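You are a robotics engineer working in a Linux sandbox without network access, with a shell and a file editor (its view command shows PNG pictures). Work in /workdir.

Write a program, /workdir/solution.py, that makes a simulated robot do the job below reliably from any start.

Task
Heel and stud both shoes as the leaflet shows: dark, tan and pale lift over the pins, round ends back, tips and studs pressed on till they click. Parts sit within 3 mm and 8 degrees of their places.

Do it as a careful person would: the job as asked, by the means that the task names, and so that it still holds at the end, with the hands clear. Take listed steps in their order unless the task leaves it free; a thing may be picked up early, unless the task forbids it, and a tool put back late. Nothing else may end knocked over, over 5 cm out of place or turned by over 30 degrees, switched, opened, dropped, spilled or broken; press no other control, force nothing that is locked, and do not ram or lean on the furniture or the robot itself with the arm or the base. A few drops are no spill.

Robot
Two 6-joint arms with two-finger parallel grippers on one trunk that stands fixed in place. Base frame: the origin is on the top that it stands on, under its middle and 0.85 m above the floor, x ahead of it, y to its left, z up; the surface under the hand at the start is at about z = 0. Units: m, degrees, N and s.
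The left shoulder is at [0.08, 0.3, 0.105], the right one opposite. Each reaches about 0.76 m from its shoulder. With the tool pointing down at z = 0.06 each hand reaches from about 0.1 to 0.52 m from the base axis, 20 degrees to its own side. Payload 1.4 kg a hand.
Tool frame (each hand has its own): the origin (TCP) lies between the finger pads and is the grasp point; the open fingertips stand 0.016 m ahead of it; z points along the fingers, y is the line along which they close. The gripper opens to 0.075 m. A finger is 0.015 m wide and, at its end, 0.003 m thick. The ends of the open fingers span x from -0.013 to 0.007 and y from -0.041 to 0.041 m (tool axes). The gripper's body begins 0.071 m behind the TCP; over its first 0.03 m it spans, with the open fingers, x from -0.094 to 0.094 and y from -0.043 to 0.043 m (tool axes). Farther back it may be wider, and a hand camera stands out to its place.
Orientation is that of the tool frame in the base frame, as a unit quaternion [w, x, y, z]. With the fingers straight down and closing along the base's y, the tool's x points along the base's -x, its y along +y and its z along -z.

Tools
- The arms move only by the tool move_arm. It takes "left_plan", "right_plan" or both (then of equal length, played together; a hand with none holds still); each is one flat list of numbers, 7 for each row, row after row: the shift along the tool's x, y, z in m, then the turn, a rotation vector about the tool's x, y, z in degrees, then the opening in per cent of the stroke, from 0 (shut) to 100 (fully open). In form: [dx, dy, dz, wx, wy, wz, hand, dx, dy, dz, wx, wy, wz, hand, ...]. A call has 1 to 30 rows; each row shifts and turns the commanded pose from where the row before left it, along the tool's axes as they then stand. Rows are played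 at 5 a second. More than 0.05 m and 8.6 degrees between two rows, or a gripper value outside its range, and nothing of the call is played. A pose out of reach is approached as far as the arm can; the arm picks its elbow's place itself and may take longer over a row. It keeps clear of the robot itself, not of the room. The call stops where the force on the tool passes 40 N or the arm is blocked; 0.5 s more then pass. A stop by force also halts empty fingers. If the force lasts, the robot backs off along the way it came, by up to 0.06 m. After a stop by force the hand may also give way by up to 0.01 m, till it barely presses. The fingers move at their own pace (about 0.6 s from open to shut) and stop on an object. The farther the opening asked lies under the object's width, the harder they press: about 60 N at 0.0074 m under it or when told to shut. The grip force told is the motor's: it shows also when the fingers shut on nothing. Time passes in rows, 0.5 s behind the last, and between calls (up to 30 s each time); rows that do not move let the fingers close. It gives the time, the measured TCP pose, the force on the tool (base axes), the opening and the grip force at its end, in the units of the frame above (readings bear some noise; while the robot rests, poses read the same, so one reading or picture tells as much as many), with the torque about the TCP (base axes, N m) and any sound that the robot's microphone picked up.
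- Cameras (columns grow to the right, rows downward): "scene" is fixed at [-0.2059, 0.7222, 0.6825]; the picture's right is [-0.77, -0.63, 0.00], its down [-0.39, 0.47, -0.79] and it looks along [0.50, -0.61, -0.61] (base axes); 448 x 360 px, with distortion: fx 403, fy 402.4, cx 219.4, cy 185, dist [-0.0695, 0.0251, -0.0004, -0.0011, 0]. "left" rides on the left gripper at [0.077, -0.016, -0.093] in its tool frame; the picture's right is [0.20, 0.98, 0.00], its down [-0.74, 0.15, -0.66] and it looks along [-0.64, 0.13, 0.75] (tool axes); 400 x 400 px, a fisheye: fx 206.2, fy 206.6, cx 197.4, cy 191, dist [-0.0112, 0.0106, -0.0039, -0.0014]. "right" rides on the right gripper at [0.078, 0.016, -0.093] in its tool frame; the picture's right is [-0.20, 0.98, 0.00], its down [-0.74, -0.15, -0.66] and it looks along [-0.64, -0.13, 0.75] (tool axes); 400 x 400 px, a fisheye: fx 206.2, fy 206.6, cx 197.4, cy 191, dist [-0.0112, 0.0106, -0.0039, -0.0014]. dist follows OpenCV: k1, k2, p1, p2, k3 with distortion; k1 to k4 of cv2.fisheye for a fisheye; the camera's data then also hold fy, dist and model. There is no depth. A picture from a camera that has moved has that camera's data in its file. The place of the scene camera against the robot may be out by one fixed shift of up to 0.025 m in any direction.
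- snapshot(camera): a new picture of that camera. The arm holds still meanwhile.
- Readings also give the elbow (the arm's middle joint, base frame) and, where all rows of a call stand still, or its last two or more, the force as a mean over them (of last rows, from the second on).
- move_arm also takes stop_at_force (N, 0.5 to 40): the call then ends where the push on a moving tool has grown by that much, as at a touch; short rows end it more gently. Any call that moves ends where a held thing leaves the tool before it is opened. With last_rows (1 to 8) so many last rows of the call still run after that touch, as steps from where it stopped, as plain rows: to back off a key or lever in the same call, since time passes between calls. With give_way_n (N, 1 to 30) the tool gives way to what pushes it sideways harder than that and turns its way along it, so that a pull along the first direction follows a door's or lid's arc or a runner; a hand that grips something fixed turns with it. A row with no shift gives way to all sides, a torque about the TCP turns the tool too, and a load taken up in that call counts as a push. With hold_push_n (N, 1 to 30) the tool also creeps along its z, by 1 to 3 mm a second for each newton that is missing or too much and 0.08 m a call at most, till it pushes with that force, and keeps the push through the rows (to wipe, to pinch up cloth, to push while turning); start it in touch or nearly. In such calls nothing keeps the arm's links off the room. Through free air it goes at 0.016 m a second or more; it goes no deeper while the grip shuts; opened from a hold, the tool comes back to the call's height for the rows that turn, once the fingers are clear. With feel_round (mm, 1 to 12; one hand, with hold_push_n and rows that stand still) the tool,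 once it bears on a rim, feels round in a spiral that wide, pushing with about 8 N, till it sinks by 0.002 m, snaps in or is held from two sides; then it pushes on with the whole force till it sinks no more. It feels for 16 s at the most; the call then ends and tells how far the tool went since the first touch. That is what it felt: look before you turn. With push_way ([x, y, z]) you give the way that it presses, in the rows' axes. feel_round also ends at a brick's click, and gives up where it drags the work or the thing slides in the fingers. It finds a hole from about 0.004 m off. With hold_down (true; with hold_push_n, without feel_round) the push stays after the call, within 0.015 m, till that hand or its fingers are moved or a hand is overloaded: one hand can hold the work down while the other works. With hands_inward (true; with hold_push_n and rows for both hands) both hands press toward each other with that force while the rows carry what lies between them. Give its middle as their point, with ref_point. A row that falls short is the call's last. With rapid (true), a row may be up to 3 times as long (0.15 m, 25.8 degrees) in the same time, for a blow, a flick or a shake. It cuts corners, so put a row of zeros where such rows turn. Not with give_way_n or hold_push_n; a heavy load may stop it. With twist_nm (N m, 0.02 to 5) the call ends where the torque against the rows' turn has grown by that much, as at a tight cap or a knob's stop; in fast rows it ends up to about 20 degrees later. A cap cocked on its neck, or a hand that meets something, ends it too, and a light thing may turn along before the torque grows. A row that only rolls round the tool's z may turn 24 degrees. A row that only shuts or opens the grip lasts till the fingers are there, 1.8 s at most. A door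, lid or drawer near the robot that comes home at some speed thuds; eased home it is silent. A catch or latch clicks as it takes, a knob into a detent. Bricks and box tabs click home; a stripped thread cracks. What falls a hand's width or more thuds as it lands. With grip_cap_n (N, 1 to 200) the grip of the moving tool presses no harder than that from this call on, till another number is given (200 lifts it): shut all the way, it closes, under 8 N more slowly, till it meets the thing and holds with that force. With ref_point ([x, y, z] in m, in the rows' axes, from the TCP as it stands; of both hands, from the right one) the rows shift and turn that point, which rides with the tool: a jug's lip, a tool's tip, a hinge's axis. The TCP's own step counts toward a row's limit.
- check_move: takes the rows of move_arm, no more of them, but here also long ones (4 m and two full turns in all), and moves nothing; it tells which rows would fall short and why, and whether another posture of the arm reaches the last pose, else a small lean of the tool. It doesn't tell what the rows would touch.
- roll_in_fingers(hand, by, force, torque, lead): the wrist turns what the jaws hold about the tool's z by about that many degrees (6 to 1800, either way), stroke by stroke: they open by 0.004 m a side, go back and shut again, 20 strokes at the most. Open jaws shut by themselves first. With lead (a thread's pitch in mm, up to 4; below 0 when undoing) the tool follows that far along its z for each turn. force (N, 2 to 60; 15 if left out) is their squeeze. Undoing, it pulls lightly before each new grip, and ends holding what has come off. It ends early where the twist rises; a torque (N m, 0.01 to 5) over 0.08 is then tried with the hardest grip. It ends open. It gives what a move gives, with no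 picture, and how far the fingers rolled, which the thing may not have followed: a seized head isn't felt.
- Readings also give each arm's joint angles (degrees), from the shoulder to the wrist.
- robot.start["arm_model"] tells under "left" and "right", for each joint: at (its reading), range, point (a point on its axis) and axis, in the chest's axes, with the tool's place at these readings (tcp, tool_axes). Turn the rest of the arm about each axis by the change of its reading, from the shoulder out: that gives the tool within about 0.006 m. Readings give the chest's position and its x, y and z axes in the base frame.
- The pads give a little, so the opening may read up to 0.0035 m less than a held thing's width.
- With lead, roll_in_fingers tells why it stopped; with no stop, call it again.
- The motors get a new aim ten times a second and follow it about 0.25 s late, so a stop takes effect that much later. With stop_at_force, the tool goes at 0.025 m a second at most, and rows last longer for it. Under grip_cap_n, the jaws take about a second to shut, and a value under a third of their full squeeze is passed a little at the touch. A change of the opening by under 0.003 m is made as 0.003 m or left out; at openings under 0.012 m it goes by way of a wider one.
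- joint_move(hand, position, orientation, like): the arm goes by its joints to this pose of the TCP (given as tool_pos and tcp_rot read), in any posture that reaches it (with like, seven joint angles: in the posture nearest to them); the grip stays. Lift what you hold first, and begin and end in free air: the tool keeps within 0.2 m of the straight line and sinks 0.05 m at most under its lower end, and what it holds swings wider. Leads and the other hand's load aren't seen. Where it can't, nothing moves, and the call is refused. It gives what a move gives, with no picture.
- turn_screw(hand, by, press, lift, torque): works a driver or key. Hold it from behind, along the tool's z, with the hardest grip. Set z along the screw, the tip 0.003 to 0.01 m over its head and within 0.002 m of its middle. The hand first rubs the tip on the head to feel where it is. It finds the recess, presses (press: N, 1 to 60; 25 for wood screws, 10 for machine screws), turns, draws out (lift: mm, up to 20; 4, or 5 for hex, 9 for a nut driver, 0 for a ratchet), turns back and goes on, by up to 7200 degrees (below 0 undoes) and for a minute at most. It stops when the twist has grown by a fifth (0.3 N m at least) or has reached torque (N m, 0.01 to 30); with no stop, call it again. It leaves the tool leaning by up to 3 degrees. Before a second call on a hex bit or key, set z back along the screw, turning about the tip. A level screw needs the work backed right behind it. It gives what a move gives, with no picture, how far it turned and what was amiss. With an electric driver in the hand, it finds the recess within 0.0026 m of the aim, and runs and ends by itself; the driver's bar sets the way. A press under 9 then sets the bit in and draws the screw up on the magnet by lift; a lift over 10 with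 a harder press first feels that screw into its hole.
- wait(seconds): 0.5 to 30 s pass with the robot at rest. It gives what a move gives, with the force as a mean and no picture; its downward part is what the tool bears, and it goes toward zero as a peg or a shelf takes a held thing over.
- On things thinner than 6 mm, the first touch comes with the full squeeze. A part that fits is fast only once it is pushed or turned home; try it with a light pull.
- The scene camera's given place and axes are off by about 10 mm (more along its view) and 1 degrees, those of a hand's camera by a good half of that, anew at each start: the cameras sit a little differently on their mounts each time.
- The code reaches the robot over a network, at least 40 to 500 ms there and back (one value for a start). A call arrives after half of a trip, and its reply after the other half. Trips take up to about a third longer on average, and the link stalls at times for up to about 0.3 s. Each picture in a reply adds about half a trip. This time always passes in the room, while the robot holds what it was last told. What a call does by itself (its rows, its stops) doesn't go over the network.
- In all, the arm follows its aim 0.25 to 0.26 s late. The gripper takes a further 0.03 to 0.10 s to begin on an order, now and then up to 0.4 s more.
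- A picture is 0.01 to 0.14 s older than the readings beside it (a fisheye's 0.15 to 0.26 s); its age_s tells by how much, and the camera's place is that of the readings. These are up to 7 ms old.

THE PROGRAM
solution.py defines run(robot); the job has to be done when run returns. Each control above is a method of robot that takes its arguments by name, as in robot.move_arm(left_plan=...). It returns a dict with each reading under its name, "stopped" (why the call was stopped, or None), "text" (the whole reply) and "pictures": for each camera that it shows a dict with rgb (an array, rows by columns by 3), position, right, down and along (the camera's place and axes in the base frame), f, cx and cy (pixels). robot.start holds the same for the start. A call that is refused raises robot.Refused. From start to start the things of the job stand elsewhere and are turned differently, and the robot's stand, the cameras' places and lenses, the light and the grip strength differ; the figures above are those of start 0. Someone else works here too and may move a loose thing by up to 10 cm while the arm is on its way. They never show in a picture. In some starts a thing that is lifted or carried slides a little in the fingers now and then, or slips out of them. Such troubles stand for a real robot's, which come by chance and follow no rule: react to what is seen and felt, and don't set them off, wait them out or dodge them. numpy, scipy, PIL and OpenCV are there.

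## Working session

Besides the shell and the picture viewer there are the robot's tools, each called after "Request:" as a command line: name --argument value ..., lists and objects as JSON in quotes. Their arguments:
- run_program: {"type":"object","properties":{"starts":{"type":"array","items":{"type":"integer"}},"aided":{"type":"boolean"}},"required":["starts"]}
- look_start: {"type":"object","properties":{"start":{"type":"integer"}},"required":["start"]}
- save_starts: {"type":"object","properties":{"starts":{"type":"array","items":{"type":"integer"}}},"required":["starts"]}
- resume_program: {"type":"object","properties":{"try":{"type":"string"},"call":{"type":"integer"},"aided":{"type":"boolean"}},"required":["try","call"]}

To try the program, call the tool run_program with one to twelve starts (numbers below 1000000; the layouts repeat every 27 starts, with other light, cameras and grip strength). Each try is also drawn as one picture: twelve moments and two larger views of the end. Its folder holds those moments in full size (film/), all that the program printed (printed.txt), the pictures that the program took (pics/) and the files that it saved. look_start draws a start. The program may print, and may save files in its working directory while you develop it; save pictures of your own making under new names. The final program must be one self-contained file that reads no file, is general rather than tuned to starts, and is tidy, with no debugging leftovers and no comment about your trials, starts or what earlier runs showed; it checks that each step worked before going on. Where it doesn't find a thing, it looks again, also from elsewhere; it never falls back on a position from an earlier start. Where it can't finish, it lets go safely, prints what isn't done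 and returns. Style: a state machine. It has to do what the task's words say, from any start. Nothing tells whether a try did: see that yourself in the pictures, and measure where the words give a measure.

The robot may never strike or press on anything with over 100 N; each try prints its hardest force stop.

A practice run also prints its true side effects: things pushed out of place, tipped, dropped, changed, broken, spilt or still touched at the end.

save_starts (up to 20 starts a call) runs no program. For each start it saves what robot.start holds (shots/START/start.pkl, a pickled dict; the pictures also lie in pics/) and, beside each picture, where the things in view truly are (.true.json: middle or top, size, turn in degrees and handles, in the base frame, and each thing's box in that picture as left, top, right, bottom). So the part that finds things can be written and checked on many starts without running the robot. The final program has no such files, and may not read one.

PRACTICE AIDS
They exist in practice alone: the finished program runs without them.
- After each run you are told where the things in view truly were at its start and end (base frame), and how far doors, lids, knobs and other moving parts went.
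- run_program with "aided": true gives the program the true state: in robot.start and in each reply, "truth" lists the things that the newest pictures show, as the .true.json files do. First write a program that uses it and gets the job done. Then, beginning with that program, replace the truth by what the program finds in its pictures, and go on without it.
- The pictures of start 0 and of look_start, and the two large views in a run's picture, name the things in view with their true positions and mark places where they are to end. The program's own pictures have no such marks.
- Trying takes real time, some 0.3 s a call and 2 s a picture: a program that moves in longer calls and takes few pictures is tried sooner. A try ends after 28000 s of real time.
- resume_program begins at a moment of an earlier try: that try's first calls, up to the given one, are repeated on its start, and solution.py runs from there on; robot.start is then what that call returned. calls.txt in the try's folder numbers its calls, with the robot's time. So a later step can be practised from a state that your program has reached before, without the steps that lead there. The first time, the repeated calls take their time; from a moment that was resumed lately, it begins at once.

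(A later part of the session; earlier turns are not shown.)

```bash
cd /workdir && md5sum solution.py runs/044_start2007/solution.py && wc -l runs/044_start2007/calls.txt && cat runs/044_start2007/printed.txt | cut -c1-300 && ls runs/055_start2007 runs/055_start2007/pics | head -40
```

```text
a53534ecb6a7f890d97baf3e805d8e53  solution.py
a53534ecb6a7f890d97baf3e805d8e53  runs/044_start2007/solution.py
839 runs/044_start2007/calls.txt
Both shoes are heeled and studded.
runs/055_start2007:
calls.txt
film
film.png
pics
printed.txt
solution.py

runs/055_start2007/pics:
902_left.json
902_left.png
903_right.json
903_right.png
904_scene.json
904_scene.png
905_left.json
905_left.png
909_left.json
909_left.png
913_left.json
913_left.png
917_left.json
917_left.png
921_right.json
921_right.png
925_right.json
925_right.png
929_right.json
929_right.png
933_right.json
933_right.png
```

View /workdir/runs/044_start2007/film.png

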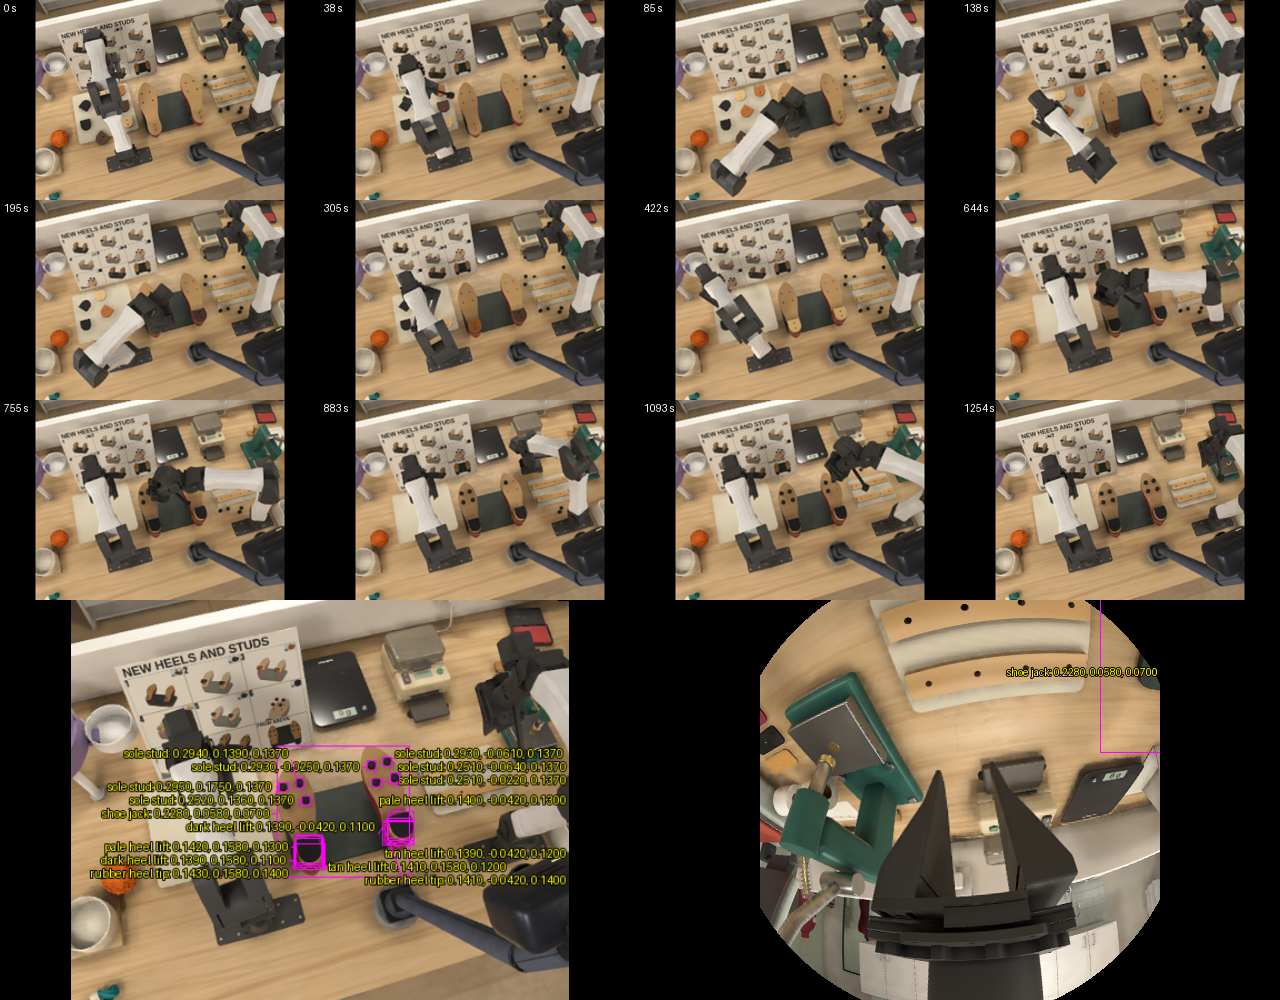

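```bash
cd /workdir && python3 - <<'EOF'
from PIL import Image
im=Image.open('runs/044_start2007/film.png')
a=im.crop((440,440,605,550)).resize((660,440),Image.LANCZOS)
b=im.crop((1080,440,1245,550)).resize((660,440),Image.LANCZOS)
o=Image.new('RGB',(1320,440)); o.paste(a,(0,0)); o.paste(b,(660,0)); o.save('tmp/z2007.png')
EOF
head -30 solution.py; grep -n "#" solution.py | grep -v -- "-----" | head; python3 -m pyflakes solution.py 2>&1 | head -5
```

```text
"""Heel and stud two shoes with a two-armed robot.

The left hand stacks the lifts and tips on the pins, the right hand sets the studs.  Each arm
calibrates itself on the shoes and keeps doing so with every picture.  The job is the state
machine in the class Job.  Lengths are in mm, angles in degrees, forces in N.
"""
import heapq
from contextlib import suppress
from functools import cache
from itertools import islice, product

import cv2
import numpy as np
from scipy.spatial import cKDTree
from scipy.spatial.transform import Rotation

# ---------------------------------------------------------------------------- geometry

X, Y, UP = np.eye(3)
RAD = np.pi / 180


def length(v):
    return np.linalg.norm(v, axis=-1)


def unit(v):
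    return np.asarray(v, float) / (length(v)[..., None] + 1e-12)


342:# A shape gives the edge points (with their tangents and a direction toward their outer side) and the
343:# rims of the holes that an eye at a given place sees, and says how its edges stand out in a picture.
599:        if spots and reach > 2:  # a lift's lower edge is easily taken for the upper one beside it
python3.13: No module named pyflakes
```

View /workdir/runs/044_start2002/film.png

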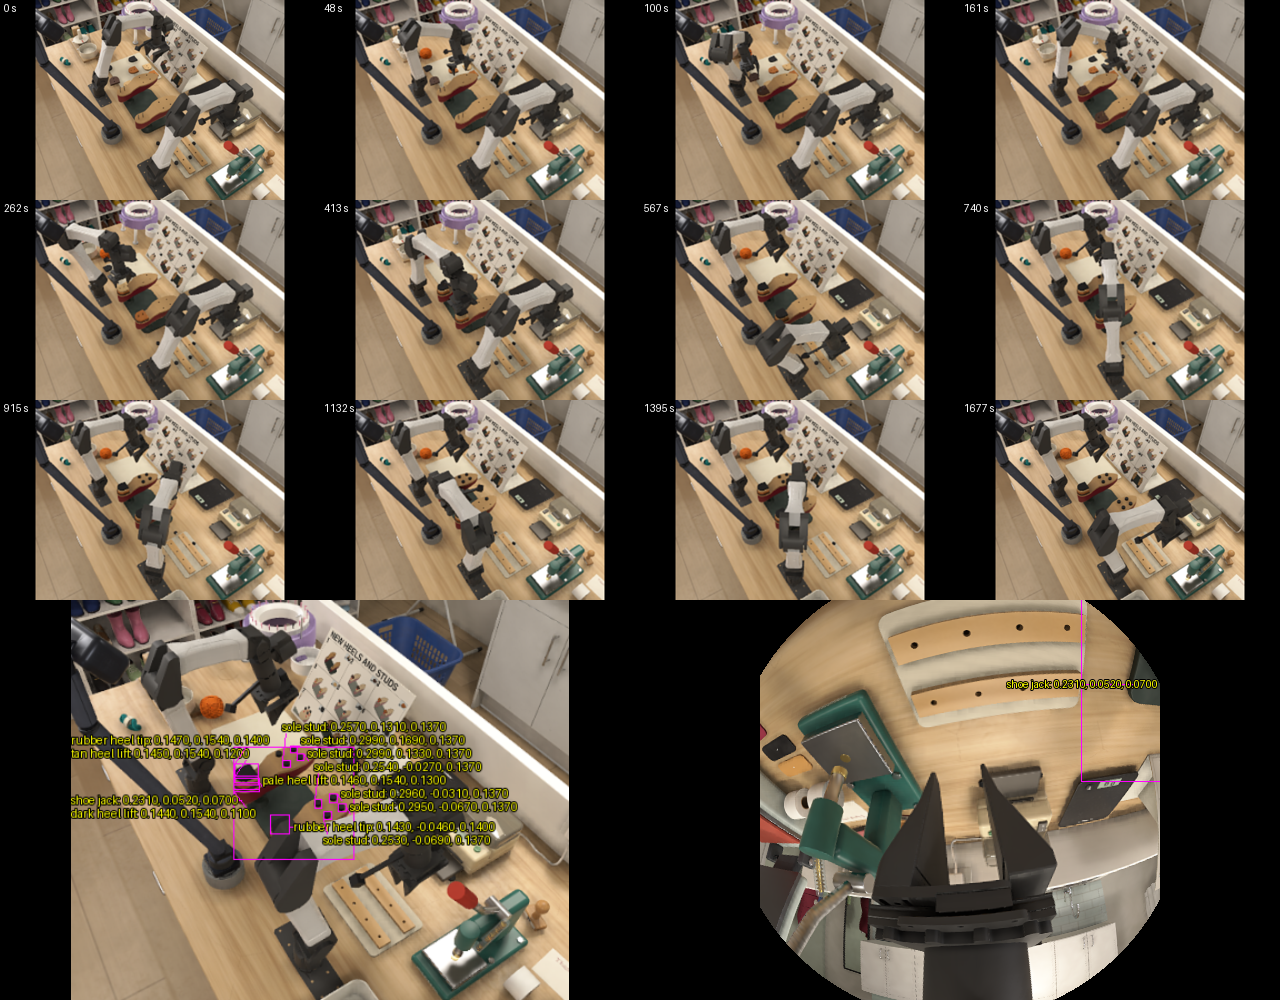

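View /workdir/runs/044_start2004/film.png

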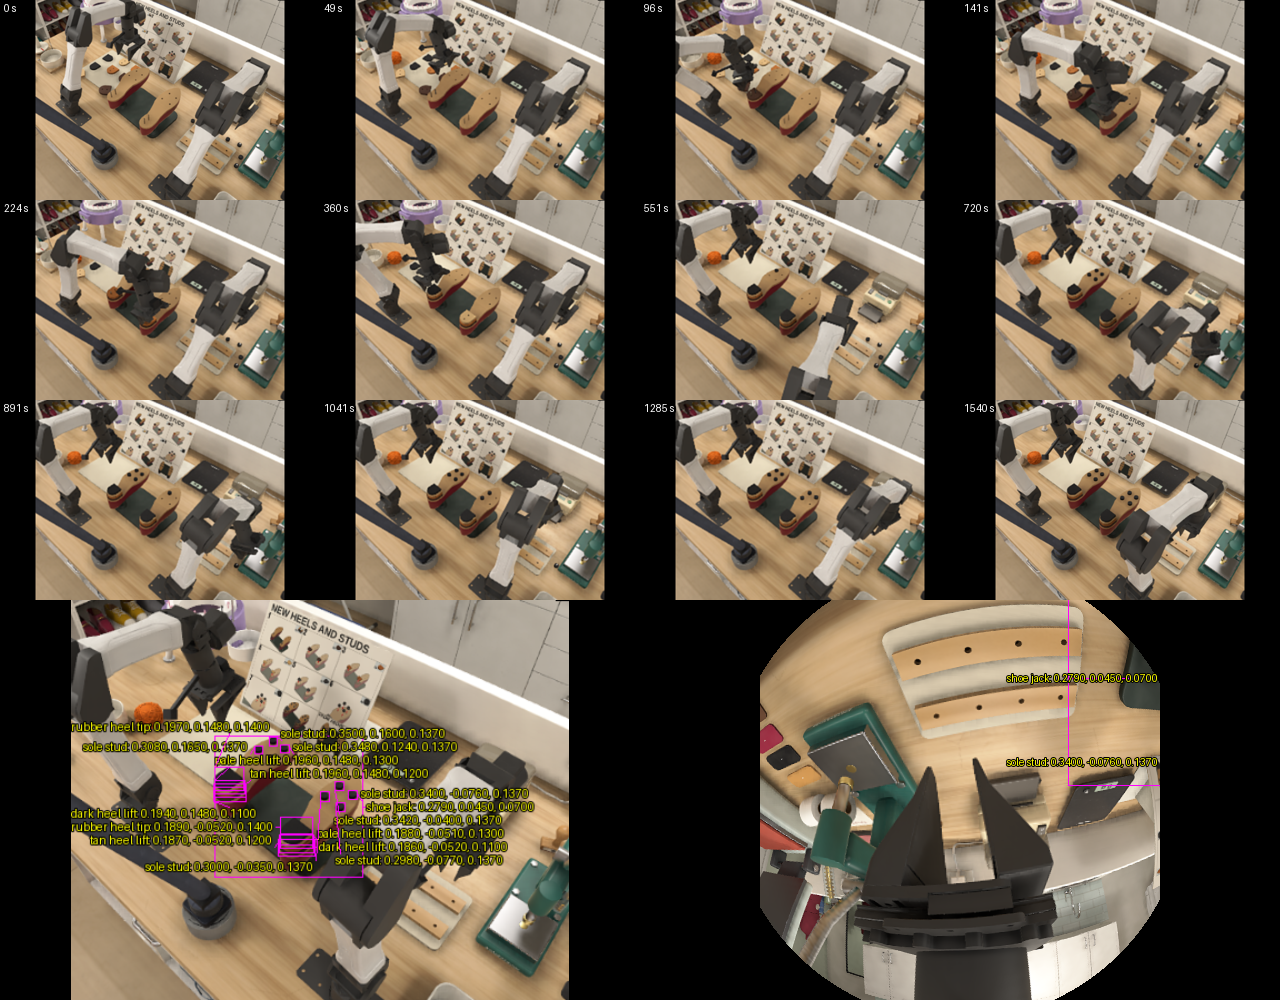

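View /workdir/tmp/z2007.png

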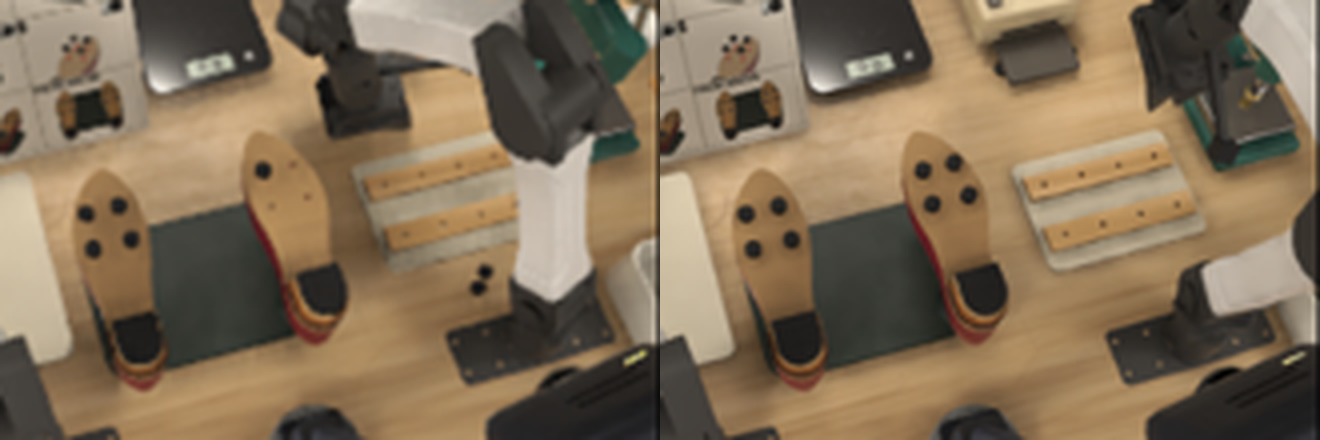

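```bash
cd /workdir && cmp solution.py runs/044_start2001/solution.py && echo "solution.py is the tried file" && grep -c -E "Spy|truth|pickle|CHECK" solution.py; tail -3 solution.py
```

```text
solution.py is the tried file
0

def run(robot):
    Job(robot).run()
```

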